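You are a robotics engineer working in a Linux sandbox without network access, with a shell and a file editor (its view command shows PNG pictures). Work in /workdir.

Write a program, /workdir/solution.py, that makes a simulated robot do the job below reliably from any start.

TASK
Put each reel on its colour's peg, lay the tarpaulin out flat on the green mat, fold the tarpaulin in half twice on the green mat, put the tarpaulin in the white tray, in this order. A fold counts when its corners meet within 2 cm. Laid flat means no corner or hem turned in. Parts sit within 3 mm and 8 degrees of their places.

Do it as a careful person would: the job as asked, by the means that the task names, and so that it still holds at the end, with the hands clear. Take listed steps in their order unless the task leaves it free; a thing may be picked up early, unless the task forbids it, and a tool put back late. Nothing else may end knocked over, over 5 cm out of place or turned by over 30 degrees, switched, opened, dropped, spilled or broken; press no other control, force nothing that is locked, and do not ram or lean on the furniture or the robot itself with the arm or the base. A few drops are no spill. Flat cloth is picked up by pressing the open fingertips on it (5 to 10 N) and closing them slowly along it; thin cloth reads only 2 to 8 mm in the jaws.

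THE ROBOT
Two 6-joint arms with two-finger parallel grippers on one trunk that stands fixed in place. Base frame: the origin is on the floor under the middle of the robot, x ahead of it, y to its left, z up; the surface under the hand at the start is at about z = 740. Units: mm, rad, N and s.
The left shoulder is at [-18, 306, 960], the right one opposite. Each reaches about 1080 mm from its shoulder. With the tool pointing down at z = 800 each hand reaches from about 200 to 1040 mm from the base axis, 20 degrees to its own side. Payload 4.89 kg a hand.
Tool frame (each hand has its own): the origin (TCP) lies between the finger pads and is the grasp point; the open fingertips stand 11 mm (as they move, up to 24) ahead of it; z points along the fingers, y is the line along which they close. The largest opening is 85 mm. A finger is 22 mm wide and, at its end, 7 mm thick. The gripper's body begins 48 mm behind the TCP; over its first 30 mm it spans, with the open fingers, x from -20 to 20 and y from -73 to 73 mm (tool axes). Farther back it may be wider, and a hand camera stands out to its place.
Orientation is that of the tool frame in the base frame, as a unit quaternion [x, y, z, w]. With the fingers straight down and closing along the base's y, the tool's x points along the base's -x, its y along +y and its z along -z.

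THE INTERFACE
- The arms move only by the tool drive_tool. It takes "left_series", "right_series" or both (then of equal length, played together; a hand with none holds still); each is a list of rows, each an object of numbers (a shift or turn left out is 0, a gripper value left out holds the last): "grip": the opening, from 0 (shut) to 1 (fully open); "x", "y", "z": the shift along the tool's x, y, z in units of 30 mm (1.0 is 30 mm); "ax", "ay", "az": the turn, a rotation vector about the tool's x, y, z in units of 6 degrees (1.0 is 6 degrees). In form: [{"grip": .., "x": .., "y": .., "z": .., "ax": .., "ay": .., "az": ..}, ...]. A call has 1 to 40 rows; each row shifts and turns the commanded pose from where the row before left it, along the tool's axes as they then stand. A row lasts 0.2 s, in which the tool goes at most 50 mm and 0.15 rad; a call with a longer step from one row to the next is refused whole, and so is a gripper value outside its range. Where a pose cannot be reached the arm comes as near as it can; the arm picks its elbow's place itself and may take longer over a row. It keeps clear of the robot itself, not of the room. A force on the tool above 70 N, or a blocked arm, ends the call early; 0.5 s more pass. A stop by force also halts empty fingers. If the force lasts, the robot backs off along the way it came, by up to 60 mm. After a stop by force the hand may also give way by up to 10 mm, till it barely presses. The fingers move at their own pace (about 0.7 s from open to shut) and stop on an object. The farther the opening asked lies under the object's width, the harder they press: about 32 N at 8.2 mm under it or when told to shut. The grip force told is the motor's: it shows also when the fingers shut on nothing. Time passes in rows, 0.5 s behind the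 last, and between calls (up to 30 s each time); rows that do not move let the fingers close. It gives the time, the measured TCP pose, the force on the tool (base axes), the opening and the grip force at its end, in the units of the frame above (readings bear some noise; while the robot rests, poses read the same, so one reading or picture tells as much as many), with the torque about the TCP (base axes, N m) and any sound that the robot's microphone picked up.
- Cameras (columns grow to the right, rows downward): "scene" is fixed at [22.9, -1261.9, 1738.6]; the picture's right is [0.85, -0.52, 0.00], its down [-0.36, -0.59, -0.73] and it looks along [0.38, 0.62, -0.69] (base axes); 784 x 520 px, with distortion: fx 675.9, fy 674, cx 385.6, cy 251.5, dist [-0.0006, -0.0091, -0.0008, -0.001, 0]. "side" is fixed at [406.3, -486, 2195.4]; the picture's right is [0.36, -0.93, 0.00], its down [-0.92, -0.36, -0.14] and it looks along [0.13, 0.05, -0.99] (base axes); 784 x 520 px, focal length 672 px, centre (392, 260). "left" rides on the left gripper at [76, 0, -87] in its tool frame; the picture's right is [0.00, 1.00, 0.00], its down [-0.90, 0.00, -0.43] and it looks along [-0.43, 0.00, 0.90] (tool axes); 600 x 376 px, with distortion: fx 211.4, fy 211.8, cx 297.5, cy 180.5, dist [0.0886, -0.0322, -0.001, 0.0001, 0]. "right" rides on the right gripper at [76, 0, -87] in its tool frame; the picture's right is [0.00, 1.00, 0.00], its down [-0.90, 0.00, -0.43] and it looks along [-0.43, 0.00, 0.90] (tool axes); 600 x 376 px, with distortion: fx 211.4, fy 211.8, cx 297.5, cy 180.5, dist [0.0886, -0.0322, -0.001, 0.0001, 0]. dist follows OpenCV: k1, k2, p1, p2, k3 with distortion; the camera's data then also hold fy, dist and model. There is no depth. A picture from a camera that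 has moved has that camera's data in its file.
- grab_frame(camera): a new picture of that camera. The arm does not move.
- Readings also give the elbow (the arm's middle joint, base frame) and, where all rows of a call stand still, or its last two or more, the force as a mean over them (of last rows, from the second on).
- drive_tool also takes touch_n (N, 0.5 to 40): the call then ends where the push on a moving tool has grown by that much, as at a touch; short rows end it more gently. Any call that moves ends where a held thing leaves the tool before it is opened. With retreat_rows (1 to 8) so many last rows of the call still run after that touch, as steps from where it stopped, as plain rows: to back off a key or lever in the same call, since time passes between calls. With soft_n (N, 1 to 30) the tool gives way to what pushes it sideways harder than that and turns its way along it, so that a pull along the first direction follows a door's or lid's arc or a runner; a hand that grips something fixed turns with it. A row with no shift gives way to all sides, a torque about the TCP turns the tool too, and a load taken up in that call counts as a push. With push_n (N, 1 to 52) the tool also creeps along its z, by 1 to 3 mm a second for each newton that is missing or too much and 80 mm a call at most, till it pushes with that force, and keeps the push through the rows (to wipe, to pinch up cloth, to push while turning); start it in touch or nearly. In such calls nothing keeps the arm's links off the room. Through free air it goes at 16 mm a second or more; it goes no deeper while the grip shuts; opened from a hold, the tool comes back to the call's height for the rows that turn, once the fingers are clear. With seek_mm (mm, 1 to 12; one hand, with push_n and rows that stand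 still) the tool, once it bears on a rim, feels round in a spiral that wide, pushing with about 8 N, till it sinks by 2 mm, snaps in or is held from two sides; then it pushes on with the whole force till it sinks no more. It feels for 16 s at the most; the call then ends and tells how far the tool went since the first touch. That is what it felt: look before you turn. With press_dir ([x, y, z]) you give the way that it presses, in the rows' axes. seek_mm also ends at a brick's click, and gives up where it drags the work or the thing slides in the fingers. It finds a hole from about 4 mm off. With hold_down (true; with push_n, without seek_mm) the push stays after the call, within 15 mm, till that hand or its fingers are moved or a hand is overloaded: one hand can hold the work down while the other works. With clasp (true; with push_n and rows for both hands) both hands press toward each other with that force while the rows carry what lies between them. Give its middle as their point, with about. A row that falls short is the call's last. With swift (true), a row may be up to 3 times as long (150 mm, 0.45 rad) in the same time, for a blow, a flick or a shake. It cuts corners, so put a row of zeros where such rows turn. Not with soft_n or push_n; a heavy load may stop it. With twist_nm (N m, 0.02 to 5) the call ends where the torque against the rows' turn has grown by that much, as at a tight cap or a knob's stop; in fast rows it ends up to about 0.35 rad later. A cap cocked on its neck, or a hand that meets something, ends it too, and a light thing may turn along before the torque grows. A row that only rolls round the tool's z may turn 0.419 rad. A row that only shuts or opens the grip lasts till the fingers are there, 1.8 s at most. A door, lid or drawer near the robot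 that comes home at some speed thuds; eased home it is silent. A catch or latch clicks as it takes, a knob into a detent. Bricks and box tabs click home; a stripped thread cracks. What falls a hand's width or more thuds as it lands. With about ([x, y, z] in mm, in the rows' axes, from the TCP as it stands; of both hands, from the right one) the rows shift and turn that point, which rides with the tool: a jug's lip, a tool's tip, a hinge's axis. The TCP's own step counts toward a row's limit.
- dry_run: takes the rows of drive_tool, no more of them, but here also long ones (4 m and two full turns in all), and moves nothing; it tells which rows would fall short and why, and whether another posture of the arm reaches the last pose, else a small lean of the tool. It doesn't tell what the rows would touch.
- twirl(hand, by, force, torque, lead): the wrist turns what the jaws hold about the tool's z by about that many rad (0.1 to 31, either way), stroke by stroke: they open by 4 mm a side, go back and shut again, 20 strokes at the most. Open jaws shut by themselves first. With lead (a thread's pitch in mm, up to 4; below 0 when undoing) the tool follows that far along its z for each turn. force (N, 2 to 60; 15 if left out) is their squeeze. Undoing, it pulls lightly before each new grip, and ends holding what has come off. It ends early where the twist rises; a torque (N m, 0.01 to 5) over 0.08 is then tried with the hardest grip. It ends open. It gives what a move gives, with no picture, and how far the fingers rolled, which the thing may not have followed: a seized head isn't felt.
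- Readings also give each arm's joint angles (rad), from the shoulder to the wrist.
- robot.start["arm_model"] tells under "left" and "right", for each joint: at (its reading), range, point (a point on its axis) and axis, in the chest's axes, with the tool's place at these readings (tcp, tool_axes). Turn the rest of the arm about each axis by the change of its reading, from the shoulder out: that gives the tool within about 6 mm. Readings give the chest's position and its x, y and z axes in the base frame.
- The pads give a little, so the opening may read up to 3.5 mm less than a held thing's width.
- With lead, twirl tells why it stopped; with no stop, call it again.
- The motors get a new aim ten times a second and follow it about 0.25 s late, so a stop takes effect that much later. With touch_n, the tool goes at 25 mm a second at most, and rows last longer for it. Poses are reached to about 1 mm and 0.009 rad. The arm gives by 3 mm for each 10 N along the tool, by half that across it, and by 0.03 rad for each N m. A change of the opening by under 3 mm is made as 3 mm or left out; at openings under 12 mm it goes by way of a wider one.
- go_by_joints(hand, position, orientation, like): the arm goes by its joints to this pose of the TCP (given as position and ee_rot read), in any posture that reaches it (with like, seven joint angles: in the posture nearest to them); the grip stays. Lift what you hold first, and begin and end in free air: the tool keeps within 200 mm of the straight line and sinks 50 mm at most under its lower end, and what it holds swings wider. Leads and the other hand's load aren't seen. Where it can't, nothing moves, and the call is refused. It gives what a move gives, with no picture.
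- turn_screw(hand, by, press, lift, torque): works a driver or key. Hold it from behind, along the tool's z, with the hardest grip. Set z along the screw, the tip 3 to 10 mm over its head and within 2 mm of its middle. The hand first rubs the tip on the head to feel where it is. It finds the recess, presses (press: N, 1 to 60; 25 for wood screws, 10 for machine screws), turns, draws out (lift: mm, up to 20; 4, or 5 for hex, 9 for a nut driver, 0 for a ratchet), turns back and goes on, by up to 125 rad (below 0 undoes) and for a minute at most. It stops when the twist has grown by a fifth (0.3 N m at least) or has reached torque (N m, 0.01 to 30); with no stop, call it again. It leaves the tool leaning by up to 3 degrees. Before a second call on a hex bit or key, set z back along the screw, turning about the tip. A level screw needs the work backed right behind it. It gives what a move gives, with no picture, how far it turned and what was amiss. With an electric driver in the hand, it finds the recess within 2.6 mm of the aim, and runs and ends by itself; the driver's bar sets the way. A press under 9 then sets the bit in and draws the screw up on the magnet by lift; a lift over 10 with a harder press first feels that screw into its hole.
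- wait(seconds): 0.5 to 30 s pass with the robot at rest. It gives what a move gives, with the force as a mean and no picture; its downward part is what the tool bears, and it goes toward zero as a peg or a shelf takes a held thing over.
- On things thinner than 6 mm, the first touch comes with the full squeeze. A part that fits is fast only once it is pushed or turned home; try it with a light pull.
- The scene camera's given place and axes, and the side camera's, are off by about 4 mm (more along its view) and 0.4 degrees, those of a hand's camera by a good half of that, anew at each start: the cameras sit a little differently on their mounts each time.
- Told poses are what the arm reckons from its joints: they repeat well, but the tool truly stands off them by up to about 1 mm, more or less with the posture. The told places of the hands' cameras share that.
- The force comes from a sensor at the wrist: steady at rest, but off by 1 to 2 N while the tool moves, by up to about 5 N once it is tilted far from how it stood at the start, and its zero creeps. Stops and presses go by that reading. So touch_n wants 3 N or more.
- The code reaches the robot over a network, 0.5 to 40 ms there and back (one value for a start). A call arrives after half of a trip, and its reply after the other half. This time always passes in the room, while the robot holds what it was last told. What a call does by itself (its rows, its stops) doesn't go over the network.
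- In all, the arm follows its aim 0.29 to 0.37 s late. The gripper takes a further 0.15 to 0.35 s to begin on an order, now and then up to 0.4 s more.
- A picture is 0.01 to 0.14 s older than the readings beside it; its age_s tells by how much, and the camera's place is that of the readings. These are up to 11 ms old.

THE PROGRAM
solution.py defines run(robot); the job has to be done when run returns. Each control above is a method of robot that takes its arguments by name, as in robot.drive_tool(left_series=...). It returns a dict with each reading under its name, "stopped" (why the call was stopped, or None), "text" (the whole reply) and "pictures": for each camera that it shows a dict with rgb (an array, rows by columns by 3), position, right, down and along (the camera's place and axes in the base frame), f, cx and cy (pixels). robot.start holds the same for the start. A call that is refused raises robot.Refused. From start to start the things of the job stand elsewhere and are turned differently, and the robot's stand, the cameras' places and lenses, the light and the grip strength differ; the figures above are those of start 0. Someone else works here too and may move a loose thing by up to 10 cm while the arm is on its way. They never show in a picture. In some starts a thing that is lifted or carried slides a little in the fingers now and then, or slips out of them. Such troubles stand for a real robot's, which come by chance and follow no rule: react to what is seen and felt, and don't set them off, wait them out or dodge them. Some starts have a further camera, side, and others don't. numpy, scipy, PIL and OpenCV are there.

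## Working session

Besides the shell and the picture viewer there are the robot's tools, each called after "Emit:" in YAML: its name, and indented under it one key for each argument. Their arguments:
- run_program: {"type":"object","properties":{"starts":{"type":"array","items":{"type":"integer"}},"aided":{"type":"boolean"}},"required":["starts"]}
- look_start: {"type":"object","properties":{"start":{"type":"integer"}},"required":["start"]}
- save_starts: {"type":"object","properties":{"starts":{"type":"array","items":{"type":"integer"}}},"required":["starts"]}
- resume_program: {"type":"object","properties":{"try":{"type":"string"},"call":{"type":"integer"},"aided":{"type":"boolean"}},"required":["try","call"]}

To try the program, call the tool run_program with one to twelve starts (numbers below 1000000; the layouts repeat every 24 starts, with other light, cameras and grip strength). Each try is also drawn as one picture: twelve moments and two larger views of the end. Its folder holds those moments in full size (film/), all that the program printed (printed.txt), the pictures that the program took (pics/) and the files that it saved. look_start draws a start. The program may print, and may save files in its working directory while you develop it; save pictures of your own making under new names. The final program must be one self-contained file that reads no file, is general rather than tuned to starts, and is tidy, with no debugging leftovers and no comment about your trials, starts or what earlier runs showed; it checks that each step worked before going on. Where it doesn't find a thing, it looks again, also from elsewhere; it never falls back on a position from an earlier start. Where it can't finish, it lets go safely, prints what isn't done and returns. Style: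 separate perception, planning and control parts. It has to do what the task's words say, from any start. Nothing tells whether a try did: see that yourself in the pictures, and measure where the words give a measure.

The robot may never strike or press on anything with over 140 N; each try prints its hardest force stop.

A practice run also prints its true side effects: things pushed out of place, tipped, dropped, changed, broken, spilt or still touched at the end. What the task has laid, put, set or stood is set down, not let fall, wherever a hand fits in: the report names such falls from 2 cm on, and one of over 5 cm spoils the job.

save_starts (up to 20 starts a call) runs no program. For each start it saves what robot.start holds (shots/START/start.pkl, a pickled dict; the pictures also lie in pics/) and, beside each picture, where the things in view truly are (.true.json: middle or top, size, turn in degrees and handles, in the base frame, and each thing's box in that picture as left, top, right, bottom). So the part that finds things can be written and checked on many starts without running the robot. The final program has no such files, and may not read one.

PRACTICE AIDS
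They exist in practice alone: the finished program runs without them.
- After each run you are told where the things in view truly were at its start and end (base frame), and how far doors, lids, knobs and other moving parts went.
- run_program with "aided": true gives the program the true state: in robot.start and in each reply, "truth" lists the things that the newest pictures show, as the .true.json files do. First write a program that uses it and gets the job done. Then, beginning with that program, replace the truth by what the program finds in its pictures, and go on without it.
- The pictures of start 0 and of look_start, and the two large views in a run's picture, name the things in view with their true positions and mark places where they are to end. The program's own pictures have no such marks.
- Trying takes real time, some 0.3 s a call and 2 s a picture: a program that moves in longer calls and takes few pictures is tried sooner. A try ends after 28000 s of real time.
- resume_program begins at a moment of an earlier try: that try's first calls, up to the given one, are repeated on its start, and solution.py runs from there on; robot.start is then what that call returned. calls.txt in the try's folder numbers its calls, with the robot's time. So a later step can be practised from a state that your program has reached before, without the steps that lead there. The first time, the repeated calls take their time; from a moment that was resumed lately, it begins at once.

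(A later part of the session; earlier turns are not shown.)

```bash
cd /workdir && cat dev/src/b_perception.py
```

```text
# ======================================================================
# Perception
# ======================================================================

Blob = namedtuple('Blob', 'centre area outline surround')
Tray = namedtuple('Tray', 'outline bay')
Sheet = namedtuple('Sheet', 'rect corners outline fill')


def greenness(rgb):
    return (rgb[..., 1] - np.maximum(rgb[..., 0], rgb[..., 2])) / rgb.max(-1)


class View:
    """One picture with the geometry of its camera."""

    def __init__(self, camera, picture):
        self.rgb = np.asarray(picture['rgb'], np.float32) / 255
        self.position = np.array(picture['position'], float)
        self.axes = np.array([picture['right'], picture['down'], picture['along']], float)
        self.matrix = np.array([[picture['f'], 0, picture['cx']],
                                [0, picture.get('fy', picture['f']), picture['cy']],
                                [0, 0, 1]], float)
        self.distortion = np.array(picture.get('dist', np.zeros(5)), float)
        self.finger_slope = 0.12 if camera in HANDS else math.inf
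        coarse = cv2.resize(self.rgb, None, fx=0.25, fy=0.25, interpolation=cv2.INTER_AREA) + 1e-3
        mat = coarse[greenness(coarse) > 0.12]
        self.mat_brightness = float(np.percentile(mat[:, 1], 65)) if len(mat) > 400 else 0.31
        self.mat_greenness = float(np.median(greenness(mat))) if len(mat) > 400 else 0.28

    def remounted(self, mount):
        """This view with its camera shifted (mm) and turned (mrad) along its own axes."""
        view = copy.copy(self)
        view.position = self.position + mount[:3] @ self.axes
        view.axes = turn(mount[3:] / 1000) @ self.axes
        return view

    def project(self, points):
        """Pixels of the points, and whether each is in the picture and clear of the fingers."""
        local = (points - self.position) @ self.axes.T
        depth = np.maximum(local[..., 2], 1e-3)
        x, y = np.clip(local[..., 0] / depth, -2, 2), np.clip(local[..., 1] / depth, -2, 2)
        k1, k2, p1, p2, k3 = self.distortion
        r2 = x * x + y * y
        radial = 1 + r2 * (k1 + r2 * (k2 + r2 * k3))
        bent = np.stack([x * radial + 2 * p1 * x * y + p2 * (r2 + 2 * x * x),
                         y * radial + 2 * p2 * x * y + p1 * (r2 + 2 * y * y)], -1)
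        pixels = bent * self.matrix.diagonal()[:2] + self.matrix[:2, 2]
        inside = np.all((pixels > 1) & (pixels < np.array(self.rgb.shape[1::-1]) - 2), -1)
        return pixels, inside & (r2 < 2.4) & (y < self.finger_slope)

    def sample(self, points):
        """Colours at a grid of points, and whether each point is seen."""
        pixels, seen = self.project(points)
        colours = cv2.remap(self.rgb, np.float32(pixels), None, cv2.INTER_CUBIC)
        return np.clip(colours, 1e-3, 1), seen

    def on_plane(self, pixels, z):
        flat = cv2.undistortPointsIter(np.float64(pixels).reshape(-1, 1, 2), self.matrix, self.distortion,
                                       None, None, (cv2.TERM_CRITERIA_COUNT, 20, 0)).reshape(-1, 2)
        rays = np.column_stack([flat, np.ones(len(flat))]) @ self.axes
        return self.position + rays * ((z - self.position[2]) / rays[:, 2])[:, None]


class TopView:
    """A view laid out on a level plane, in cells of step mm."""

    def __init__(self, view, area, z, step=1.0):
        a, b = (np.arange(-half, half, step) for half in area.size / 2)
        self.area, self.z, self.step, self.eye = area, z, step, view.position
        self.mat_greenness = view.mat_greenness
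        self.points = area.at(a[:, None, None], b[None, :, None], z)
        colours, self.seen = view.sample(self.points)
        self.rgb = cv2.GaussianBlur(colours, (0, 0), 0.8) / view.mat_brightness

    def mask(self, colour):
        red, green, blue = np.moveaxis(self.rgb, -1, 0)
        bright = self.rgb.max(-1)
        saturation = 1 - self.rgb.min(-1) / bright
        if colour == 'green':
            found = (greenness(self.rgb) > 0.12) & (green - red > 0.27 * bright) & (bright > 0.3)
        elif colour == 'vivid green':
            found = (greenness(self.rgb) > self.mat_greenness + 0.1) & (bright > 0.45)
        elif colour == 'blue':
            found = (blue - green > 0.11 * bright) & (blue - red > 0.2 * bright) & (bright < 2.2)
        elif colour == 'red':
            found = red - np.maximum(green, blue) > 0.5 * bright
        elif colour == 'yellow':
            found = (np.minimum(red, green) - blue > 0.42 * bright) & (red > 0.85 * green)
        else:
            found = (bright < 0.68) & (saturation < 0.33)
        return found & self.seen

    def columns(self, columns):
        """The cells in which upright cylinders, each (place, radius, top), show."""
        covered = np.zeros(self.seen.shape, np.uint8)
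        for place, radius, top in columns:
            for z in np.arange(TRAY_FLOOR_Z, top + 1, 2.0):
                scale = (self.eye[2] - self.z) / (self.eye[2] - z)
                cell = (self.area.local(self.eye + scale * (place - self.eye)) + self.area.size / 2) / self.step
                cv2.circle(covered, (round(cell[1]), round(cell[0])), round(radius * scale / self.step), 1, -1)
        return covered > 0

    def blobs(self, mask, least_area, gap=3.0, speck=3.0):
        """The patches of mask, largest first, with gaps closed and specks removed."""
        mask = np.uint8(mask)
        for operation, size in ((cv2.MORPH_CLOSE, gap), (cv2.MORPH_OPEN, speck)):
            mask = cv2.morphologyEx(mask, operation, self._disc(size))
        found = []
        for contour in cv2.findContours(mask, cv2.RETR_EXTERNAL, cv2.CHAIN_APPROX_NONE)[0]:
            if cv2.contourArea(contour) * self.step ** 2 < least_area:
                continue
            inside = cv2.drawContours(np.zeros_like(mask), [contour], 0, 1, -1)
            ring = (cv2.dilate(inside, self._disc(14)) > cv2.dilate(inside, self._disc(6))) & self.seen
            found.append(Blob(centre=self.points[inside > 0].mean(0),
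                              area=inside.sum() * self.step ** 2,
                              outline=self.points[contour[:, 0, 1], contour[:, 0, 0]],
                              surround=np.median(self.rgb[ring].min(-1)) if ring.any() else 0.0))
        return sorted(found, key=lambda blob: -blob.area)

    def _disc(self, diameter):
        cells = 2 * int(diameter / self.step / 2) + 1
        return cv2.getStructuringElement(cv2.MORPH_ELLIPSE, (cells, cells))


def find_mat(views):
    """The mat, with v pointing to the end at which the tarpaulin lies, and the tarpaulin's middle."""
    tops = [TopView(view, Rect((600, 0), 0.0, (1400, 2200)), MAT_Z, 3.0) for view in views]
    green = tops[0].blobs(np.any([top.mask('green') for top in tops], 0), 50000, gap=15, speck=30)
    blue = tops[0].blobs(np.any([top.mask('blue') for top in tops], 0), 15000, speck=15)
    if not green or not blue:
        return None
    seen = Rect.around(green[0].outline)
    tarp = min(blue, key=lambda blob: apart(blob.centre, seen.centre) / blob.area).centre
    seen = seen.facing(-left_of(tarp - seen.centre))
    a, b = seen.local(green[0].outline).T
    near, far = (np.median(a[side * a > seen.size[0] / 2 - 25]) for side in (-1, 1))
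    end = np.median(b[b < 25 - seen.size[1] / 2])
    return Rect(seen.at((near + far) / 2, end + MAT_SIZE[1] / 2), seen.angle, MAT_SIZE), tarp


def shades(colour):
    return ('vivid green', 'green') if colour == 'green' else (colour,)


def round_patches(view, area, colour, z, ignored=()):
    """Patches of this colour, apart from the ignored columns, that have about the size of a reel or a peg's disc."""
    top = TopView(view, area, z, 1.5)
    masks = [top.mask(shade) & ~top.columns(ignored) for shade in shades(colour)]
    patches = [patch for mask in masks for patch in top.blobs(mask, 220 if ignored else 350, gap=7, speck=8)]
    return [patch for patch in patches if patch.area < 2400 and Rect.around(patch.outline).size.max() < 75]


def find_pegs(view, area):
    """Rough places of the pegs: patches on white, one of each colour, that make an even row."""
    patches = [[patch.centre for patch in round_patches(view, area, colour, TRAY_FLOOR_Z + 4) if patch.surround > 1.1]
               for colour in COLOURS]

    def unevenness(places):
        places = np.array(places)
        along = places @ np.linalg.svd(places - places.mean(0))[2][0]
        steps = np.diff(places[np.argsort(along)], axis=0)
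        return np.linalg.norm(steps - steps.mean(0), axis=1).max() + abs(length(steps.mean(0)) - TRAY_SIZE[1] / 4.25)

    row = min(itertools.product(*patches), key=unevenness, default=None)
    return dict(zip(COLOURS, row)) if row and unevenness(row) < 25 else None


def peg_columns(peg, margin):
    return [(peg, DISC_RADIUS + margin, TRAY_FLOOR_Z), (peg, PEG_RADIUS + margin, PEG_TOP_Z)]


def find_reel(view, area, colour, pegs):
    """Rough place of the reel of this colour, if it is seen off its peg."""
    patches = round_patches(view, area, colour, MAT_Z + REEL_HEIGHT / 2, peg_columns(pegs[colour], 5))
    best = max(patches, key=lambda patch: patch.area ** 1.5 / Rect.around(patch.outline).size.max() ** 2, default=None)
    return None if best is None else best.centre


def find_fallen_reel(view, guess, colour, pegs, seated):
    """The square that a reel on its side shows from above, or None; pegs may hide a part of it."""
    top = TopView(view, Rect(guess, 0.0, (110, 110)), MAT_Z + REEL_RADIUS + 4)
    hidden = top.columns(peg_columns(pegs[colour], 1.5) + [(peg, PEG_RADIUS, PEG_TOP_Z) for peg in pegs.values()]
                         + [(pegs[name], REEL_RADIUS, TRAY_FLOOR_Z + REEL_HEIGHT) for name in seated])
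    cells = np.stack(np.meshgrid(*[np.arange(-28.0, 29)] * 2, [0.0], indexing='ij'), -1)[:, :, 0]
    fits = []
    for shade, angle in itertools.product(shades(colour), np.radians(np.arange(0, 90, 3))):
        own = cv2.morphologyEx(np.uint8(top.mask(shade)), cv2.MORPH_CLOSE, np.ones((5, 5))) * 2.0 - 1
        outside = np.abs(Rect((0, 0), angle, (0, 0)).local(cells)).max(-1) - (REEL_RADIUS + REEL_HEIGHT / 2) / 2
        square = np.clip(-outside, -1, 1) * (outside < 4)
        votes = np.where(hidden, 0.0, own)
        score = cv2.filter2D(votes, -1, np.maximum(square, 0)) + cv2.filter2D(np.maximum(votes, 0), -1, 2 * np.minimum(square, 0))
        best = np.unravel_index(score.argmax(), score.shape)
        fits.append((score[best], top.points[best], angle))
    score, centre, angle = max(fits, key=lambda fit: fit[0])
    return Rect(centre, angle, (2 * REEL_RADIUS,) * 2) if score > 170 else None


def find_circle(view, guess, radius):
    """Centre and rim pixels of a level circle that lies within a few mm of guess, or None."""
    angles = np.linspace(0, 2 * math.pi, 72, endpoint=False)
    spokes = np.array([heading(angle) for angle in angles])
    centre = guess
    for slack in (6.0, 2.5):
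        radii = np.arange(radius - slack, radius + slack, 0.1)
        points = centre + spokes[:, None] * radii[None, :, None]
        colours, seen = view.sample(points)
        edges = np.linalg.norm(gaussian_filter1d(colours, 6, axis=1, order=1, mode='nearest'), axis=-1)
        rim = points[np.arange(len(angles)), edges.argmax(1)][seen.all(1)]
        if len(rim) < 50:
            return None
        fit = least_squares(lambda c, rim=rim: np.linalg.norm(rim[:, :2] - c[:2], axis=1) - c[2],
                            [*centre[:2], radius], loss='cauchy', f_scale=0.3)
        centre = at_height(fit.x, guess[2])
    on_rim = abs(fit.fun) < 0.7
    if on_rim.sum() < 42 or abs(fit.x[2] - radius) > 1.3:
        return None
    return centre, view.project(rim[on_rim])[0]


def find_round_top(view, guess, colour, radius, reach):
    """Like find_circle, for a round face of this colour within reach of guess."""
    patches = round_patches(view, Rect(guess, 0.0, (2 * reach + 60,) * 2), colour, guess[2])
    patch = min(patches, key=lambda patch: apart(patch.centre, guess), default=None)
    if patch is None or apart(patch.centre, guess) > reach:
        return None
    return find_circle(view, patch.centre, radius)


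def fit_mount(sightings):
    """The camera's error on its mount that makes views of the same discs agree, and the discs' places.

    Each sighting is (view, colour, rough centre, rim pixels).
    """
    rough = {colour: centre[:2] for _, colour, centre, _ in sightings}
    colours = list(rough)

    def misfit(x):
        centres = dict(zip(colours, x[7:].reshape(-1, 2)))
        rims = [np.linalg.norm(view.remounted(x[:6]).on_plane(pixels, TRAY_FLOOR_Z)[:, :2] - centres[colour], axis=1)
                - x[6] for view, colour, _, pixels in sightings]
        return np.concatenate(rims + [x[:3] / 2, x[3:6] / 4])

    x = least_squares(misfit, np.concatenate([np.zeros(6), [DISC_RADIUS], *rough.values()])).x
    return x[:6], {colour: at_height(centre, TRAY_FLOOR_Z) for colour, centre in zip(colours, x[7:].reshape(-1, 2))}


def reel_is_seated(view, peg, colour):
    """Whether, seen from aslant, the reel shows beyond its disc just as far as a seated one does."""
    away = unit(at_height(peg - view.position, 0.0))
    slope = apart(peg, view.position) / (view.position[2] - TRAY_FLOOR_Z - REEL_HEIGHT)
    shares = []
    for height in (REEL_HEIGHT, REEL_HEIGHT + 14 / slope):
        far_side = Rect(peg + away * (REEL_RADIUS - 5), bearing(away), (4, 12))
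        shares.append(TopView(view, far_side, TRAY_FLOOR_Z + height).mask(colour).mean())
    return shares[0] > 0.5 > shares[1]


def find_tray(view, pegs):
    """The tray, which extends from the row of pegs to the side that is white."""
    places = np.array([at_height(place, 0.0) for place in pegs.values()])
    middle = places.mean(0)
    row = np.linalg.svd(places - middle)[2][0]

    def whiteness(way):
        top = TopView(view, Rect(middle + 100 * way, bearing(way), (80, 140)), TRAY_FLOOR_Z, 4.0)
        return np.median(top.rgb[top.seen].min(-1)) if top.seen.any() else 0.0

    way = max((left_of(row), -left_of(row)), key=whiteness)
    if whiteness(way) < 1.2:
        return None
    return Tray(Rect(middle + PEGS_TO_TRAY * way, bearing(way), TRAY_SIZE),
                Rect(middle + PEGS_TO_BAY * way, bearing(way), BAY_SIZE))


def corner_of(outline, outward):
    """Where the two edges meet that form the outline's corner in the direction outward."""
    reach = outline @ outward
    tip = outline[reach > reach.max() - 1].mean(0)
    offsets = outline - tip
    near = abs(np.linalg.norm(offsets, axis=1) - 20) < 14
    edges = [outline[near & (side * offsets @ left_of(outward) > 0), :2] for side in (-1, 1)]
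    if min(map(len, edges)) < 8:
        return tip
    normals = [np.linalg.svd(edge - edge.mean(0))[2][1] for edge in edges]
    meeting = np.linalg.lstsq(normals, [normal @ edge.mean(0) for normal, edge in zip(normals, edges)], rcond=None)[0]
    return at_height(meeting, tip[2]) if apart(meeting, tip) < 7 else tip


def find_sheet(view, expected, z):
    """The tarpaulin near the expected rectangle, with its axes named as those of that rectangle."""
    top = TopView(view, expected.grown(170), z)
    patches = top.blobs(top.mask('blue'), 6000, gap=5, speck=0)
    if not patches:
        return None
    outline = patches[0].outline
    rect = Rect.around(outline).facing(expected.u)
    corners = np.array([corner_of(outline, heading(rect.angle + (2 * k - 3) * math.pi / 4)) for k in range(4)])
    along_u = (corners[1] + corners[2] - corners[0] - corners[3]) / 2
    along_v = (corners[2] + corners[3] - corners[0] - corners[1]) / 2
    rect = Rect(corners.mean(0), bearing(along_u - left_of(along_v)), (length(along_u), length(along_v)))
    return Sheet(rect, corners, outline, patches[0].area / rect.size.prod())


def find_corner(view, guess, outward):
    """The corner of the tarpaulin that lies near guess beside the shut fingers, or None."""
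    view = copy.copy(view)
    view.finger_slope = 0.5
    top = TopView(view, Rect(guess, 0.0, (130, 130)), guess[2], 0.7)
    patches = top.blobs(top.mask('blue'), 500, gap=3, speck=0)
    corner = corner_of(patches[0].outline, outward) if patches else None
    return corner if patches and apart(corner, guess) < 45 else None
```

```bash
cd /workdir && cat dev/src/c_planning.py
```

```text
# ======================================================================
# Planning
# ======================================================================

REEL_OPENING = 50.0
REEL_GRIP = 21.0
REEL_RELEASE = 38.0
REEL_CARRY_Z = PEG_TOP_Z + 10 + REEL_HEIGHT / 2
TIPPING_LEAN = 1.13
SLIDE_OPENING = 42.0
SLIDE_INSET = 34.0
FOLD_OPENINGS = (50.0, 55.0)
FOLD_INSET = 22.0
FOLD_SKEW = 0.2
TENT_HEIGHT = 50.0
HANG_LEAN = 0.0
LAY_LEAN = 0.5
LAY_HEIGHT = 7.0
CARRY_OPENING = 45.0
CARRY_INSET = 26.0
CARRY_HEIGHT = 25.0
CARRY_LEAN = 0.5

ReelPlan = namedtuple('ReelPlan', 'hand yaw pick_axes place_axes')
RescuePlan = namedtuple('RescuePlan', 'hand pick opening place yaw')
SlidePlan = namedtuple('SlidePlan', 'paths result')
PinchPlan = namedtuple('PinchPlan', 'spots axes opening direction track result')


class Arm:
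    """The inverse kinematics of one arm, elbow up, as spheres that cover its links."""

    UPPER_ARM, FOREARM, WRIST_OFFSET, WRIST, TOOL = 425.0, 392.0, 134.0, 100.0, 242.0
    STRETCH = 803.0
    ROLL = 2.85
    RADII = np.array([65, 65, 50, 48, 62, 60, 60, 45, 38, 38, 28])

    def __init__(self, hand, start):
        self.base = np.array(start['arm_model'][hand]['point'][0]) + start['chest position']
        self.side = 1 if hand == 'left' else -1

    def facing(self, pose):
        """The bearing of the arm's plane."""
        wrist = pose.p - self.TOOL * pose.R[:, 2] - self.base
        return bearing(wrist) + self.side * math.asin(min(1.0, self.WRIST_OFFSET / math.hypot(*wrist[:2])))

    def links(self, pose, reserve=0.0):
        """Centres of the spheres, or None where the arm cannot take the pose."""
        x, y, z = pose.R.T
        ahead = heading(self.facing(pose))
        outward = self.side * left_of(ahead)
        wrist_axis = unit((z @ ahead) * UP - z[2] * ahead)
        wrist = pose.p - self.TOOL * z
        bend = wrist - self.WRIST * wrist_axis
        end = bend + self.WRIST_OFFSET * outward
        span = length(end - self.base)
        if not 140 < span < self.STRETCH - reserve or x @ wrist_axis > -math.cos(self.ROLL):
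            return None
        slope = math.atan2(end[2] - self.base[2], (end - self.base) @ ahead) + math.acos(
            (span ** 2 + self.UPPER_ARM ** 2 - self.FOREARM ** 2) / (2 * span * self.UPPER_ARM))
        elbow = self.base + self.UPPER_ARM * (math.cos(slope) * ahead + math.sin(slope) * UP)
        return np.array([elbow - 138 * outward, elbow, (2 * elbow + end) / 3, (elbow + 2 * end) / 3, end, bend, wrist,
                         pose.p - 150 * z, pose.p - 75 * z + 35 * y, pose.p - 75 * z - 35 * y,
                         pose.p + pose.R @ CAMERA_IN_TOOL])


class Workspace:
    """Where the arms may be: in reach, clear of each other, and short of whatever is behind the tarpaulin."""

    def __init__(self, start, mat, tarp):
        self.arms = {hand: Arm(hand, start) for hand in HANDS}
        self.mat = mat
        self.limit = mat.local(tarp)[1] + 100

    def hands_near(self, point):
        return sorted(HANDS, key=lambda hand: apart(self.arms[hand].base, point))

    def fits(self, hand, poses, reserve=0.0):
        for pose in poses:
            links = self.arms[hand].links(pose, reserve)
            if links is None or np.max(self.mat.local(links)[:, 1] + Arm.RADII) > self.limit - reserve:
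                return False
        return True

    def gap(self, poses):
        """The room between the two arms at {hand: pose}."""
        left, right = (self.arms[hand].links(poses[hand], -13) for hand in HANDS)
        if left is None or right is None:
            return math.inf
        return np.min(np.linalg.norm(left[:, None] - right, axis=-1) - Arm.RADII[:, None] - Arm.RADII)

    def routes(self, starts, goals):
        """Straight ways between poses, {hand: poses}, on which no wrist rolls through its stop."""
        ends = {}
        for hand, goal in goals.items():
            ends[hand] = []
            for pose in (starts[hand], goal):
                yaw, lean = yaw_and_lean(pose.R)
                facing = self.arms[hand].facing(pose)
                ends[hand].append(np.array([*pose.p, facing + wrap(yaw - facing), *lean]))
        parts = max(math.ceil(max(length(b[:3] - a[:3]) / 120, length(b[3:] - a[3:]) / 0.42, 1))
                    for a, b in ends.values())
        return {hand: [Pose(x[:3], pointing(x[3], x[4:])) for x in np.linspace(a, b, parts + 1)[1:]]
                for hand, (a, b) in ends.items()}

    def parking(self, hand, now, other, other_poses):
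        """A drawn-in pose, as near to the present one as leaves the other arm room."""
        base = self.arms[hand].base
        options = []
        for swing in np.arange(-0.9, 1.0, 0.15):
            angle = bearing(now.p - base) + swing
            pose = Pose(at_height(base + 410 * heading(angle), TABLE_Z + 300), pointing(angle))
            if abs(angle) < 1.2 and self.fits(hand, [pose]):
                room = min(self.gap({hand: pose, other: theirs}) for theirs in other_poses)
                options.append((min(room, 130) - 20 * abs(swing), pose))
        return max(options, key=lambda option: option[0])[1] if options else now

    def look_pose(self, hand, point, height, yaw, ahead=0.0):
        """A pose with the camera at this height over point, leaning out as far as the reach demands."""
        outward = heading(bearing(point - self.arms[hand].base))
        for lean in np.arange(0, 0.62, 0.05):
            axes = pointing(yaw, lean * outward)
            pose = Pose(point - axes @ (CAMERA_IN_TOOL + [-ahead, 0, height]), axes)
            if self.fits(hand, [pose], reserve=5):
                return pose
        return None


def cheapest(options):
    """The plan of the cheapest (cost, plan), or None if there is none."""
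    return min(options, key=lambda option: option[0], default=(0, None))[1]


def reel_pose(centre, axes):
    """The pose in which the pads hold the upper part of an upright reel with this centre."""
    return Pose(centre + 3 * UP - 13 * axes[:, 2], axes)


def camera_over(point, pose):
    """The pose shifted level so that its camera is over point."""
    return Pose(at_height(point - pose.R @ CAMERA_IN_TOOL, pose.p[2]), pose.R)


def plan_reel(space, hands, reel, peg, others, tray):
    """The hand and the tool's axes for taking the reel and for setting it on its peg."""
    def usable(hand, place, axes):
        high = reel_pose(at_height(place, REEL_CARRY_Z), axes)
        low = reel_pose(at_height(place, MAT_Z + REEL_HEIGHT / 2), axes)
        return space.fits(hand, [low, high, camera_over(place, high)], reserve=5)

    def finger_room(yaw):
        fingers = [reel + side * (REEL_OPENING / 2 + 6) * left_of(heading(yaw)) for side in (-1, 1)]
        return min([apart(finger, other) - REEL_RADIUS for finger in fingers for other in others]
                   + [abs(tray.outline.margin(finger)) for finger in fingers] + [40])

    to_reel = math.copysign(1, tray.outline.v @ (reel - peg))
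    along_row = [tray.outline.angle + side * math.pi / 2 + slant
                 for slant in (0, 0.3, -0.3, 0.6, -0.6) for side in (to_reel, -to_reel)]
    for lean, hand in itertools.product((0.0, 0.17, 0.34), hands):
        def axes(yaw, lean=lean):
            return pointing(yaw, lean * heading(yaw))
        place = next((yaw for yaw in along_row if usable(hand, peg, axes(yaw))), None)
        if place is None:
            continue
        picks = [place + change for change in np.linspace(-math.pi, math.pi, 25)]
        picks = [yaw for yaw in picks if finger_room(yaw) > 14 and usable(hand, reel, axes(yaw))]
        if picks:
            pick = max(picks, key=lambda yaw, place=place: finger_room(yaw) - 4 * abs(yaw - place))
            return ReelPlan(hand, pick, axes(pick), axes(place))
    return None


def fallen_reel_pose(centre, axes):
    """The pose in which the pads reach a little past the middle of a reel on its side."""
    return Pose(centre - 16 * axes[:, 2], axes)


def tipped(yaw):
    """Tool axes, leaning with the camera uppermost, that bring a reel picked up at this yaw nearly upright."""
    return pointing(yaw, -TIPPING_LEAN * heading(yaw))


def plan_rescue(space, hands, reel, columns, tray):
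    """How to take a fallen reel from among the columns, each (place, radius), and where to stand it up."""
    def finger_room(centre, yaw, opening):
        fingers = [Rect(centre + side * (opening / 2 + 4) * left_of(heading(yaw)), yaw, (22, 8)) for side in (-1, 1)]
        rooms = [length(np.maximum(abs(finger.local(place)) - finger.size / 2, 0)) - radius
                 for finger in fingers for place, radius in columns]
        for corner in np.vstack([finger.corners() for finger in fingers]):
            inside = tray.outline.margin(corner)
            divider = abs(tray.outline.local(corner)[0] + PEGS_TO_TRAY - PEGS_TO_DIVIDER) if inside > 0 else math.inf
            rooms.append(min(abs(inside - WALL / 2), divider) - WALL / 2)
        return min(rooms + [8])

    z = (TRAY_FLOOR_Z if tray.outline.margin(reel.centre) > 0 else MAT_Z) + REEL_RADIUS
    picks = []
    for quarter, shift, opening in itertools.product(range(4), np.linspace(-9, 9, 7), (44.0, 35.0)):
        yaw = reel.angle + quarter * math.pi / 2
        centre = at_height(reel.centre + shift * heading(yaw), z)
        room = finger_room(centre, yaw, opening)
        if room > -1.5:
            picks.append((room - 0.2 * abs(shift) + 0.05 * opening, fallen_reel_pose(centre, pointing(yaw)), opening))
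    for (_, pick, opening), hand in itertools.product(sorted(picks, key=lambda option: -option[0]), hands):
        if space.fits(hand, [pick, raised(pick, 60)], reserve=5):
            tipping = _tipping_place(space, hand, [place for place, _ in columns])
            if tipping:
                return RescuePlan(hand, pick, opening, *tipping)
    return None


def _tipping_place(space, hand, others):
    """The place on the mat and the yaw that give the leaning hand most room."""
    options = []
    for a, b, yaw in itertools.product(range(-120, 121, 40), range(-120, 81, 40), np.radians(range(0, 360, 45))):
        place = space.mat.at(a, b, MAT_Z + REEL_RADIUS)
        body = [place + distance * heading(yaw) for distance in (0, 50, 100)]
        room = min(apart(point, other) for point in body for other in others)
        options.append((min(room, 110, 2 * space.mat.grown(30).margin(body[-1])) - 0.05 * math.hypot(a, b), place, yaw))
    for _, place, yaw in sorted(options, key=lambda option: -option[0]):
        leaning = fallen_reel_pose(place, tipped(yaw))
        upright = fallen_reel_pose(place, pointing(yaw))
        if space.fits(hand, [leaning, raised(leaning, 60), upright, raised(upright, 60)], reserve=15):
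            if np.min((space.arms[hand].links(leaning)[:, 2] - Arm.RADII)[:7]) > PEG_TOP_Z + 10:
                return place, yaw
    return None


def trailing(now, spot, legs):
    """The rectangles that a sheet passes as it trails behind the drawn spot.

    Each leg is (slant, distance): the spot moves at that slant to the line from the sheet's middle.
    """
    hitch = length(spot) + (0.27 * length(now.size)) ** 2 / length(spot)
    slants, steps = np.repeat(np.reshape(legs, (-1, 2)) * [1, 1 / 3], 3, axis=0).T
    swings = steps * np.sin(slants) / hitch
    angles = now.angle + np.cumsum(swings)
    moves = steps * np.exp(1j * (angles - swings / 2 + bearing(spot) + slants))
    centres = complex(*now.at(*spot)[:2]) + np.cumsum(moves) - complex(*spot) * np.exp(1j * angles)
    return [Rect((centre.real, centre.imag), angle, now.size) for centre, angle in zip(centres, angles)]


def _press_paths(space, hand, points, angles):
    """The ways (cost, poses) in which a hand can press on the cloth all along these points."""
    paths = []
    for lean, quarter in itertools.product((0, 0.2, -0.2, 0.4, -0.4), range(4)):
        yaws = np.array(angles) + quarter * math.pi / 2
        poses = [raised(tips_at(at_height(point, MAT_Z + 2), pointing(yaw, lean * heading(yaw)), SLIDE_OPENING),
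                        11 * abs(lean)) for point, yaw in zip(points, yaws)]
        if space.fits(hand, poses + [raised(poses[0], 62)], reserve=5):
            paths.append((abs(lean) + 0.01 * abs(wrap(yaws[0] - space.arms[hand].facing(poses[0]))), poses))
    return sorted(paths, key=lambda path: path[0])


def plan_pull(space, now, goal):
    """One hand presses near the sheet's rim and draws it toward goal; cloth that is pushed or twisted rucks up."""
    start = space.mat.local(now.corners())
    low = np.minimum(start.min(0), -space.mat.size / 2 - (45, 15))
    high = np.maximum(start.max(0), space.mat.size / 2 + (150, 60))

    def misfit(legs, spot, goal):
        corners = np.array([stage.corners() for stage in trailing(now, spot, legs)[2::3]])
        local = space.mat.local(corners)
        beyond = np.maximum(local - high, low - local).clip(0)
        strain = np.sqrt(legs[1::2] + 1) * (0.1 + 0.25 * legs[::2] ** 2)
        return np.concatenate([(corners[-1] - goal.corners()).ravel() / 2, beyond.ravel(), strain])

    options = []
    for shares, flip in itertools.product(itertools.product((-1, 0, 1), repeat=2), (-math.pi, 0, math.pi)):
        turned = Rect(goal.centre, goal.angle + flip, now.size)
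        if any(shares) and abs(turned.angle - now.angle) < 2.2:
            spot = (now.size / 2 - SLIDE_INSET) * shares
            fit = least_squares(misfit, [0, 5] * 3, bounds=([-1.35, 0] * 3, [1.35, 400] * 3), x_scale=[1, 200] * 3,
                                args=(spot, turned), max_nfev=20)
            options.append((fit.cost, spot, [now] + trailing(now, spot, fit.x)))
    plans = []
    for cost, spot, stages in sorted(options, key=lambda option: option[0])[:8]:
        for hand in HANDS:
            paths = _press_paths(space, hand, [stage.at(*spot) for stage in stages], [stage.angle for stage in stages])
            plans += [(cost + 100 * lean, SlidePlan({hand: poses}, stages[-1])) for lean, poses in paths[:1]]
    return cheapest(plans)


def slack(corners, size):
    """How much each side falls short of its length, as [axis][side]."""
    return np.array([[size[0] - apart(corners[0], corners[1]), size[0] - apart(corners[3], corners[2])],
                     [size[1] - apart(corners[0], corners[3]), size[1] - apart(corners[1], corners[2])]])


def plan_stretch(space, sheet, size, axis):
    """Two hands press near opposite hems and draw the slack out of the sheet, along the side that has most."""
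    first, second = slack(sheet.corners, size)[axis].clip(0.1)
    ends = sheet.corners[[[0, 3], [1, 2]] if axis == 0 else [[0, 1], [3, 2]]]
    for share in np.clip(1.5 * (second - first) / (second + first), -1, 1) * np.array([1, 0.6, 0.3, 0]):
        weight = 0.5 + share * (0.5 - SLIDE_INSET / size[1 - axis])
        hems = [at_height((1 - weight) * one + weight * other, 0) for one, other in ends]
        outward = unit(hems[1] - hems[0])
        travel = max(0.0, size[axis] - apart(*hems)) / 2 + 3
        lines = [[hem + side * outward * distance for distance in (-SLIDE_INSET + 6, -SLIDE_INSET + 6 + travel)]
                 for hem, side in zip(hems, (-1, 1))]
        pairs = [(left[0] + right[0], left[1], right[1]) for order in (lines, lines[::-1])
                 for left, right in itertools.product(*(_press_paths(space, hand, line, [sheet.rect.angle] * 2)
                                                        for hand, line in zip(HANDS, order)))]
        for _, *paths in sorted(pairs, key=lambda pair: pair[0]):
            if all(space.gap(dict(zip(HANDS, poses))) > 15 for poses in zip(*paths)):
                return SlidePlan(dict(zip(HANDS, paths)), Rect(sheet.rect.centre, sheet.rect.angle, size))
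    return None


def track_poses(spot, axes, direction, track):
    """Poses of shut fingers along a track of (advance, height, lean), the fingertips trailing."""
    return [tips_at(spot + advance * direction + height * UP, tilt(-lean * direction) @ axes)
            for advance, height, lean in track]


def fold_line(corners, folds_done):
    """The two places to pinch, so that the corners meet when the sheet hangs from them."""
    first, second = (corners[0] + corners[3]) / 2, (corners[1] + corners[2]) / 2
    if folds_done:
        middle, across = first, corners[3] - corners[0]
    else:
        middle, across = (first + second) / 2, (corners[3] - corners[0] + corners[2] - corners[1]) / 2
    along = -left_of(unit(across))
    if not folds_done:
        along = unit(along + FOLD_SKEW * (unit(second - first) - along))
    return [at_height(middle + along * ((end - middle) @ along + inset), MAT_Z + 1 + folds_done)
            for end, inset in ((first, FOLD_INSET), (second, -FOLD_INSET))], length(across) / 2


def hang_and_lay(hang, end):
    """The track that lifts a sheet till it hangs, and draws it flat with a shallow touchdown."""
    landing = [(0, hang + 12), (18, hang + 2), (62, hang - 16), (98, hang - 40), (98 + hang - 40, LAY_HEIGHT)]
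    start = end - landing[-1][0]
    leans = [HANG_LEAN] * 4 + [LAY_LEAN]
    return [(0, min(TENT_HEIGHT, hang / 3), 0), (0, hang + 12, HANG_LEAN / 2)] + [(start + s, height, lean) for (s, height), lean in zip(landing, leans)]


def plan_fold(space, corners, folds_done, reserve=0.0):
    """Two hands pinch the ends of the fold, lift the sheet and lay its halves down together."""
    spots, half = fold_line(corners, folds_done)
    opening = FOLD_OPENINGS[folds_done]
    along = unit(spots[1] - spots[0])
    middle = (spots[0] + spots[1]) / 2
    weak = space.arms[space.hands_near(middle)[1]]
    directions = sorted((left_of(along), -left_of(along)), key=lambda way: way @ (middle - weak.base))
    left_first = apart(spots[0], weak.base) < apart(spots[1], weak.base)
    spots = dict(zip(HANDS, spots if left_first == (weak.side > 0) else spots[::-1]))
    plans = []
    for direction, share in itertools.product(directions, (0.65, 0.8, 0.9, 1.0, 1.1)):
        track = hang_and_lay(half - opening / 2, share * half - opening / 2)
        result = Rect(middle + (share - 0.5) * half * direction, bearing(direction),
                      (half, apart(*spots.values()) + 2 * FOLD_INSET))
        if space.mat.margin(result.corners()) < reserve / 2:
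            continue
        options = {hand: _fold_holds(space, hand, spot, unit(middle - spot), direction, track, reserve)
                   for hand, spot in spots.items()}
        for left, right in sorted(itertools.product(*options.values()), key=lambda pair: pair[0][0] + pair[1][0]):
            if all(space.gap(dict(zip(HANDS, poses))) > 12 + reserve / 2 for poses in zip(left[2], right[2])):
                axes = dict(zip(HANDS, (left[1], right[1])))
                plans.append((left[0] + right[0] + 0.01 * share, PinchPlan(spots, axes, opening, direction, track, result)))
                break
    return cheapest(plans)


def _fold_holds(space, hand, spot, inward, direction, track, reserve):
    """The ways (cost, axes, poses) in which one hand can follow the track, leaning along the fold."""
    holds = []
    for flip, lean in itertools.product((0, 1), np.arange(-0.3, 0.51, 0.05)):
        axes = pointing(bearing(inward) + flip * math.pi, lean * inward)
        poses = track_poses(spot, axes, direction, [track[2], (0, 0, 0), track[1], track[-1]])
        if space.fits(hand, poses, reserve):
            holds.append((lean ** 2 + 0.01 * flip, axes, poses))
    return holds


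def place_for_fold(space, now, folds_done):
    """The place on the mat, well in from its edges and toward the farther arm, from which both hands can fold the sheet."""
    weak = space.arms[space.hands_near(space.mat.centre)[1]].base
    places = []
    for quarter, a, b in itertools.product(range(-2, 2), range(-60, 61, 12), range(-96, 97, 12)):
        rotation = wrap(space.mat.angle + quarter * math.pi / 2 - now.angle)
        place = Rect(space.mat.at(a, b), now.angle + rotation, now.size)
        margin = space.mat.margin(place.corners())
        if margin > 9 and abs(rotation) < 2.2:
            places.append((0.5 * max(apart(place.centre, weak), 850) + 0.2 * apart(place.centre, now.centre)
                           - min(margin, 18) + 60 * abs(rotation) + 5 * rotation, place))
    places = [place for _, place in sorted(places, key=lambda option: option[0])]
    return next((place for place in places[:6] + places[6::7]
                 if plan_fold(space, place.corners(), folds_done, reserve=12)), None)


def place_for_stowing(space, now, tray):
    """The place on the mat beside the tray's bay, with the last crease toward it."""
    toward = tray.bay.facing(tray.bay.centre - space.mat.centre)
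    room = space.mat.size / 2 - now.size[::-1] / 2 - 15
    centre = space.mat.at(*np.clip(space.mat.local(tray.bay.centre), -room, room))
    return Rect(centre, now.angle + wrap(toward.angle - now.angle), now.size)


def plan_stowing(space, sheet, tray):
    """One hand pinches the last crease and draws the sheet over the tray's rim into the bay."""
    rect = sheet.rect
    crease = np.max(rect.local(sheet.outline)[abs(rect.local(sheet.outline)[:, 1]) < 12, 0])
    spot = rect.at(crease - CARRY_INSET, 0, MAT_Z + 4)
    bay = tray.bay.facing(rect.u)
    way = bay.at(rect.size[0] / 2 - CARRY_INSET, 0) - at_height(spot, 0)
    direction, end = unit(way), length(way)
    high = TRAY_RIM_Z + CARRY_HEIGHT - spot[2]
    track = [(15, high, 0), (end - 70, high, CARRY_LEAN), (end, LAY_HEIGHT + 3, CARRY_LEAN)]
    for lean, hand, side in itertools.product((0.0, 0.2), space.hands_near(bay.centre), (1, -1)):
        yaw = rect.angle + side * math.pi / 2
        axes = pointing(yaw, lean * heading(yaw))
        if space.fits(hand, track_poses(spot, axes, direction, [(0, 0, 0)] + track), reserve=5):
            return PinchPlan({hand: spot}, {hand: axes}, CARRY_OPENING, direction, track,
                             Rect(bay.centre, rect.angle, rect.size))
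    return None
```

```bash
cd /workdir && cat dev/src/d_control.py
```

```text
# ======================================================================
# Control
# ======================================================================

PINCH_FORCE = 7.0
SLIDE_FORCE = 5.0
CLOSING_ROWS = 6
RELEASE_OPENING = 26.0
UNPINCH = False
TENSION = 2.5
LAY_STEP = 18


def rows_along(starts, paths, step):
    """Rows for drive_tool that take the hands through their poses together, at most step mm a row."""
    rows = {hand: [] for hand in paths}
    now = dict(starts)
    for goals in zip(*paths.values()):
        goals = dict(zip(paths, goals))
        spins = {hand: Rotation.from_matrix(now[hand].R.T @ goal.R).as_rotvec() for hand, goal in goals.items()}
        count = max(math.ceil(max(length(goal.p - now[hand].p) / step, length(spins[hand]) / 0.141, 1))
                    for hand, goal in goals.items())
        for hand, goal in goals.items():
            axes, shift, spin = now[hand].R, (goal.p - now[hand].p) / count, spins[hand] / count
            for _ in range(count):
                values = [*(axes.T @ shift / 30), *(np.degrees(spin) / 6)]
                rows[hand].append(dict(zip(('x', 'y', 'z', 'ax', 'ay', 'az'), map(float, values))))
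                axes = axes @ turn(spin)
        now = goals
    return rows


class Rig:
    """The robot's hands and cameras."""

    def __init__(self, robot):
        self.robot = robot
        self.readings = dict(robot.start)
        self.mounts = {}
        self.space = None

    def pose(self, hand):
        return Pose(np.array(self.readings[f'{hand}_position'], float),
                    Rotation.from_quat(self.readings[f'{hand}_ee_rot']).as_matrix())

    def opening(self, hand):
        return self.readings[f'{hand}_opening']

    def force(self, hand):
        return np.array(self.readings[f'{hand}_force'], float)

    def tips(self, hand):
        pose = self.pose(hand)
        return pose.p + pose.R[:, 2] * finger_length(self.opening(hand))

    def view(self, camera):
        reply = self.robot.grab_frame(camera=camera)
        self.readings.update(reply)
        return View(camera, reply['pictures'][camera]).remounted(self.mounts.get(camera, np.zeros(6)))

    def drive(self, rows, **options):
        """Play the rows; returns why they were stopped, or None."""
        for first in range(0, len(next(iter(rows.values()))), 40):
            series = {f'{hand}_series': part[first:first + 40] for hand, part in rows.items()}
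            self.readings.update(self.robot.drive_tool(**series, **options))
            if self.readings['stopped']:
                return self.readings['stopped']
        return None

    def follow(self, paths, step=40.0, opening=None, **options):
        rows = rows_along({hand: self.pose(hand) for hand in paths}, paths, step)
        if opening is not None:
            for part in rows.values():
                part[0]['grip'] = opening / FULL_OPENING
        return self.drive(rows, **options)

    def hold_still(self, hands, rows, **options):
        return self.drive({hand: [{'x': 0.0} for _ in range(rows)] for hand in hands}, **options)

    def grip(self, hands, opening, **options):
        return self.drive({hand: [{'grip': opening / FULL_OPENING}] for hand in hands}, **options)

    def rise(self, hands, opening=None):
        """Straight up till the fingertips are clear of everything on the table."""
        heights = {hand: max(0.0, PEG_TOP_Z + 25 - self.tips(hand)[2]) for hand in hands}
        if max(heights.values()) > 8:
            self.follow({hand: [raised(self.pose(hand), heights[hand])] for hand in hands}, 25, opening)

    def travel(self, goals, opening=None):
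        """Go through free air to {hand: pose}, with the other arm out of the way."""
        routes = self.space.routes({hand: self.pose(hand) for hand in goals}, goals)
        if len(goals) == 1:
            self.make_room(*next(iter(routes.items())))
        elif min(self.space.gap(dict(zip(routes, poses))) for poses in zip(*routes.values())) < 5:
            for hand in goals:
                self.park(hand, [self.pose(other_hand(hand))])
            routes = self.space.routes({hand: self.pose(hand) for hand in goals}, goals)
        stopped = self.follow(routes, opening=opening)
        if not stopped and self.miss(goals) > 4:
            stopped = self.follow({hand: [goal] for hand, goal in goals.items()})
        if stopped or self.miss(goals) > 4:
            raise Failed(stopped or 'a hand did not get to its place')

    def miss(self, goals):
        return max(length(self.pose(hand).p - goal.p) for hand, goal in goals.items())

    def make_room(self, hand, poses, room=50):
        """Park the other arm if it is near these poses of hand."""
        other = other_hand(hand)
        idle = self.pose(other)
        if min(self.space.gap({hand: pose, other: idle}) for pose in poses) < room or idle.p[2] < TABLE_Z + 220:
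            self.park(other, poses + [self.pose(hand)])

    def park(self, hand, other_poses):
        self.rise([hand])
        now = self.pose(hand)
        goal = self.space.parking(hand, now, other_hand(hand), other_poses)
        self.follow(self.space.routes({hand: now}, {hand: goal}), opening=FULL_OPENING)

    def look(self, hands, point, height, yaw, ahead=0.0):
        """A picture of point from above, by the first of the hands that gets there, or None."""
        for hand in hands:
            pose = self.space.look_pose(hand, point, height, yaw, ahead)
            if pose:
                self.rise(HANDS)
                self.travel({hand: pose}, FULL_OPENING)
                return self.view(hand)
        return None

    def press(self, poses, opening, force):
        """Set the open fingertips on the cloth at {hand: pose} and press."""
        self.travel({hand: raised(pose, 62) for hand, pose in poses.items()}, opening)
        if self.follow({hand: [raised(pose, 5)] for hand, pose in poses.items()}, 20):
            raise Failed('a hand met something on its way down to the tarpaulin')
        self.hold_still(poses, 3, push_n=force)

    def slide(self, plan):
        if len(plan.paths) == 1:
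            self.make_room(*next(iter(plan.paths.items())))
        self.press({hand: poses[0] for hand, poses in plan.paths.items()}, SLIDE_OPENING, SLIDE_FORCE)
        paths = {hand: [Pose(at_height(pose.p, self.pose(hand).p[2]), pose.R) for pose in poses[1:]]
                 for hand, poses in plan.paths.items()}
        self.follow(paths, 16, push_n=SLIDE_FORCE)
        self.rise(paths)

    def pinch(self, plan):
        """Gather the cloth between the fingers; returns whether every hand holds it."""
        self.press({hand: raised(tips_at(spot, plan.axes[hand], plan.opening), 11 * abs(plan.axes[hand][2, 0]))
                    for hand, spot in plan.spots.items()}, plan.opening, PINCH_FORCE)
        openings = np.linspace(plan.opening, 0, CLOSING_ROWS + 1)[1:]
        rows = [{'grip': float(opening / FULL_OPENING), 'x': 0.001} for opening in openings] + [{'x': 0.0}] * 3
        self.drive({hand: rows for hand in plan.spots}, push_n=PINCH_FORCE)
        return self.holds_cloth(plan.spots)

    def holds_cloth(self, hands):
        return all(self.opening(hand) > 1.2 for hand in hands)

    def unpinch(self, plan):
        """Spread the gathered cloth out again and let go of it."""
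        rows = [{'grip': float(opening / FULL_OPENING), 'x': 0.001}
                for opening in np.linspace(0, plan.opening, 6)[1:]] + [{'x': 0.0}] * 3
        self.drive({hand: rows for hand in plan.spots}, push_n=SLIDE_FORCE)
        self.rise(plan.spots)

    def tauten(self, spots):
        """Move the hands apart till the cloth between them is taut; returns the shift of each."""
        middle = np.mean(list(spots.values()), 0)
        outward = {hand: unit(spot - middle) for hand, spot in spots.items()}
        starts = {hand: self.pose(hand) for hand in spots}
        shift = 0.0
        while shift < 7 and -np.mean([self.force(hand) @ way for hand, way in outward.items()]) < TENSION:
            shift += 1.0
            self.follow({hand: [Pose(start.p + shift * outward[hand], start.R)] for hand, start in starts.items()})
        return {hand: shift * way for hand, way in outward.items()}

    def carry(self, paths):
        stopped = self.follow(paths, LAY_STEP)
        if stopped or not self.holds_cloth(paths):
            raise Failed(stopped or 'the tarpaulin slipped out of the fingers')

    def tent(self, plan):
        """Lift the pinched cloth a little and draw it taut; returns the paths for the rest of the track."""
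        paths = {hand: track_poses(at_height(self.tips(hand), spot[2]), self.pose(hand).R, plan.direction, plan.track)
                 for hand, spot in plan.spots.items()}
        self.carry({hand: path[:1] for hand, path in paths.items()})
        shifts = self.tauten(plan.spots) if len(paths) > 1 else {hand: 0 for hand in paths}
        return {hand: [Pose(pose.p + shifts[hand], pose.R) for pose in path[1:]] for hand, path in paths.items()}

    def put_back(self, plan):
        """Lower the pinched cloth to where it was taken, and let go of it."""
        self.follow({hand: [raised(self.pose(hand), MAT_Z + 12 - self.tips(hand)[2])] for hand in plan.spots}, 15)
        self.grip(plan.spots, plan.opening)
        self.rise(plan.spots)

    def lay(self, plan, paths):
        """Carry the pinched cloth along the paths, and let it slip out of the fingers at their end."""
        if len(paths) > 1:
            self.carry({hand: path[:2] for hand, path in paths.items()})
            self.carry({hand: path[2:] for hand, path in paths.items()})
        else:
            self.carry(paths)
        if UNPINCH and len(paths) == 1:
            self.hold_still(paths, 3, push_n=SLIDE_FORCE)
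            return self.unpinch(plan)
        self.grip(paths, RELEASE_OPENING)
        self.follow({hand: [Pose(path[-1].p - 70 * path[-1].R[:, 2], path[-1].R)] for hand, path in paths.items()}, 15)

    def take_reel(self, hand, pose, opening=REEL_OPENING):
        """Come down on the reel, grip it and lift it."""
        above = raised(pose, REEL_CARRY_Z - MAT_Z - REEL_HEIGHT / 2)
        self.travel({hand: above}, opening)
        if not self.follow({hand: [pose]}, 12, touch_n=8):
            self.grip([hand], REEL_GRIP)
        gripped = self.holds_reel(hand)
        if not gripped:
            self.grip([hand], opening)
        if self.follow({hand: [above]}, 20) or not self.holds_reel(hand):
            raise Failed('it slipped out of the fingers' if gripped else 'the fingers missed it')

    def holds_reel(self, hand):
        return REEL_HEIGHT - 2.5 < self.opening(hand) < 2 * REEL_RADIUS + 3

    def holds_reel_by_its_ends(self, hand):
        return self.opening(hand) < REEL_HEIGHT + 1

    def seat_reel(self, hand, pose):
        """Lower the reel over the peg, feeling for it if need be; returns whether it went all the way down."""
        above = Pose(at_height(pose.p, self.pose(hand).p[2]), pose.R)
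        self.travel({hand: above})
        self.follow({hand: [above]})
        self.follow({hand: [raised(pose, -3)]}, 5, touch_n=4)
        if self.pose(hand).p[2] > pose.p[2] + 12 and self.holds_reel(hand):
            self.hold_still([hand], 3, push_n=6, seek_mm=5, press_dir=list(-pose.R[2]))
        return self.pose(hand).p[2] < pose.p[2] + 4

    def set_down(self, hand, pose=None):
        """Lower what the hand holds, over pose if one is given, till it touches; let go and rise."""
        if pose:
            self.travel({hand: Pose(at_height(pose.p, self.pose(hand).p[2]), pose.R)})
            self.follow({hand: [raised(pose, 12)]}, 15)
        self.follow({hand: [raised(self.pose(hand), MAT_Z - self.tips(hand)[2])]}, 6, touch_n=3)
        self.grip([hand], REEL_RELEASE + 6)
        self.rise([hand])


def other_hand(hand):
    return HANDS[1 - HANDS.index(hand)]
```

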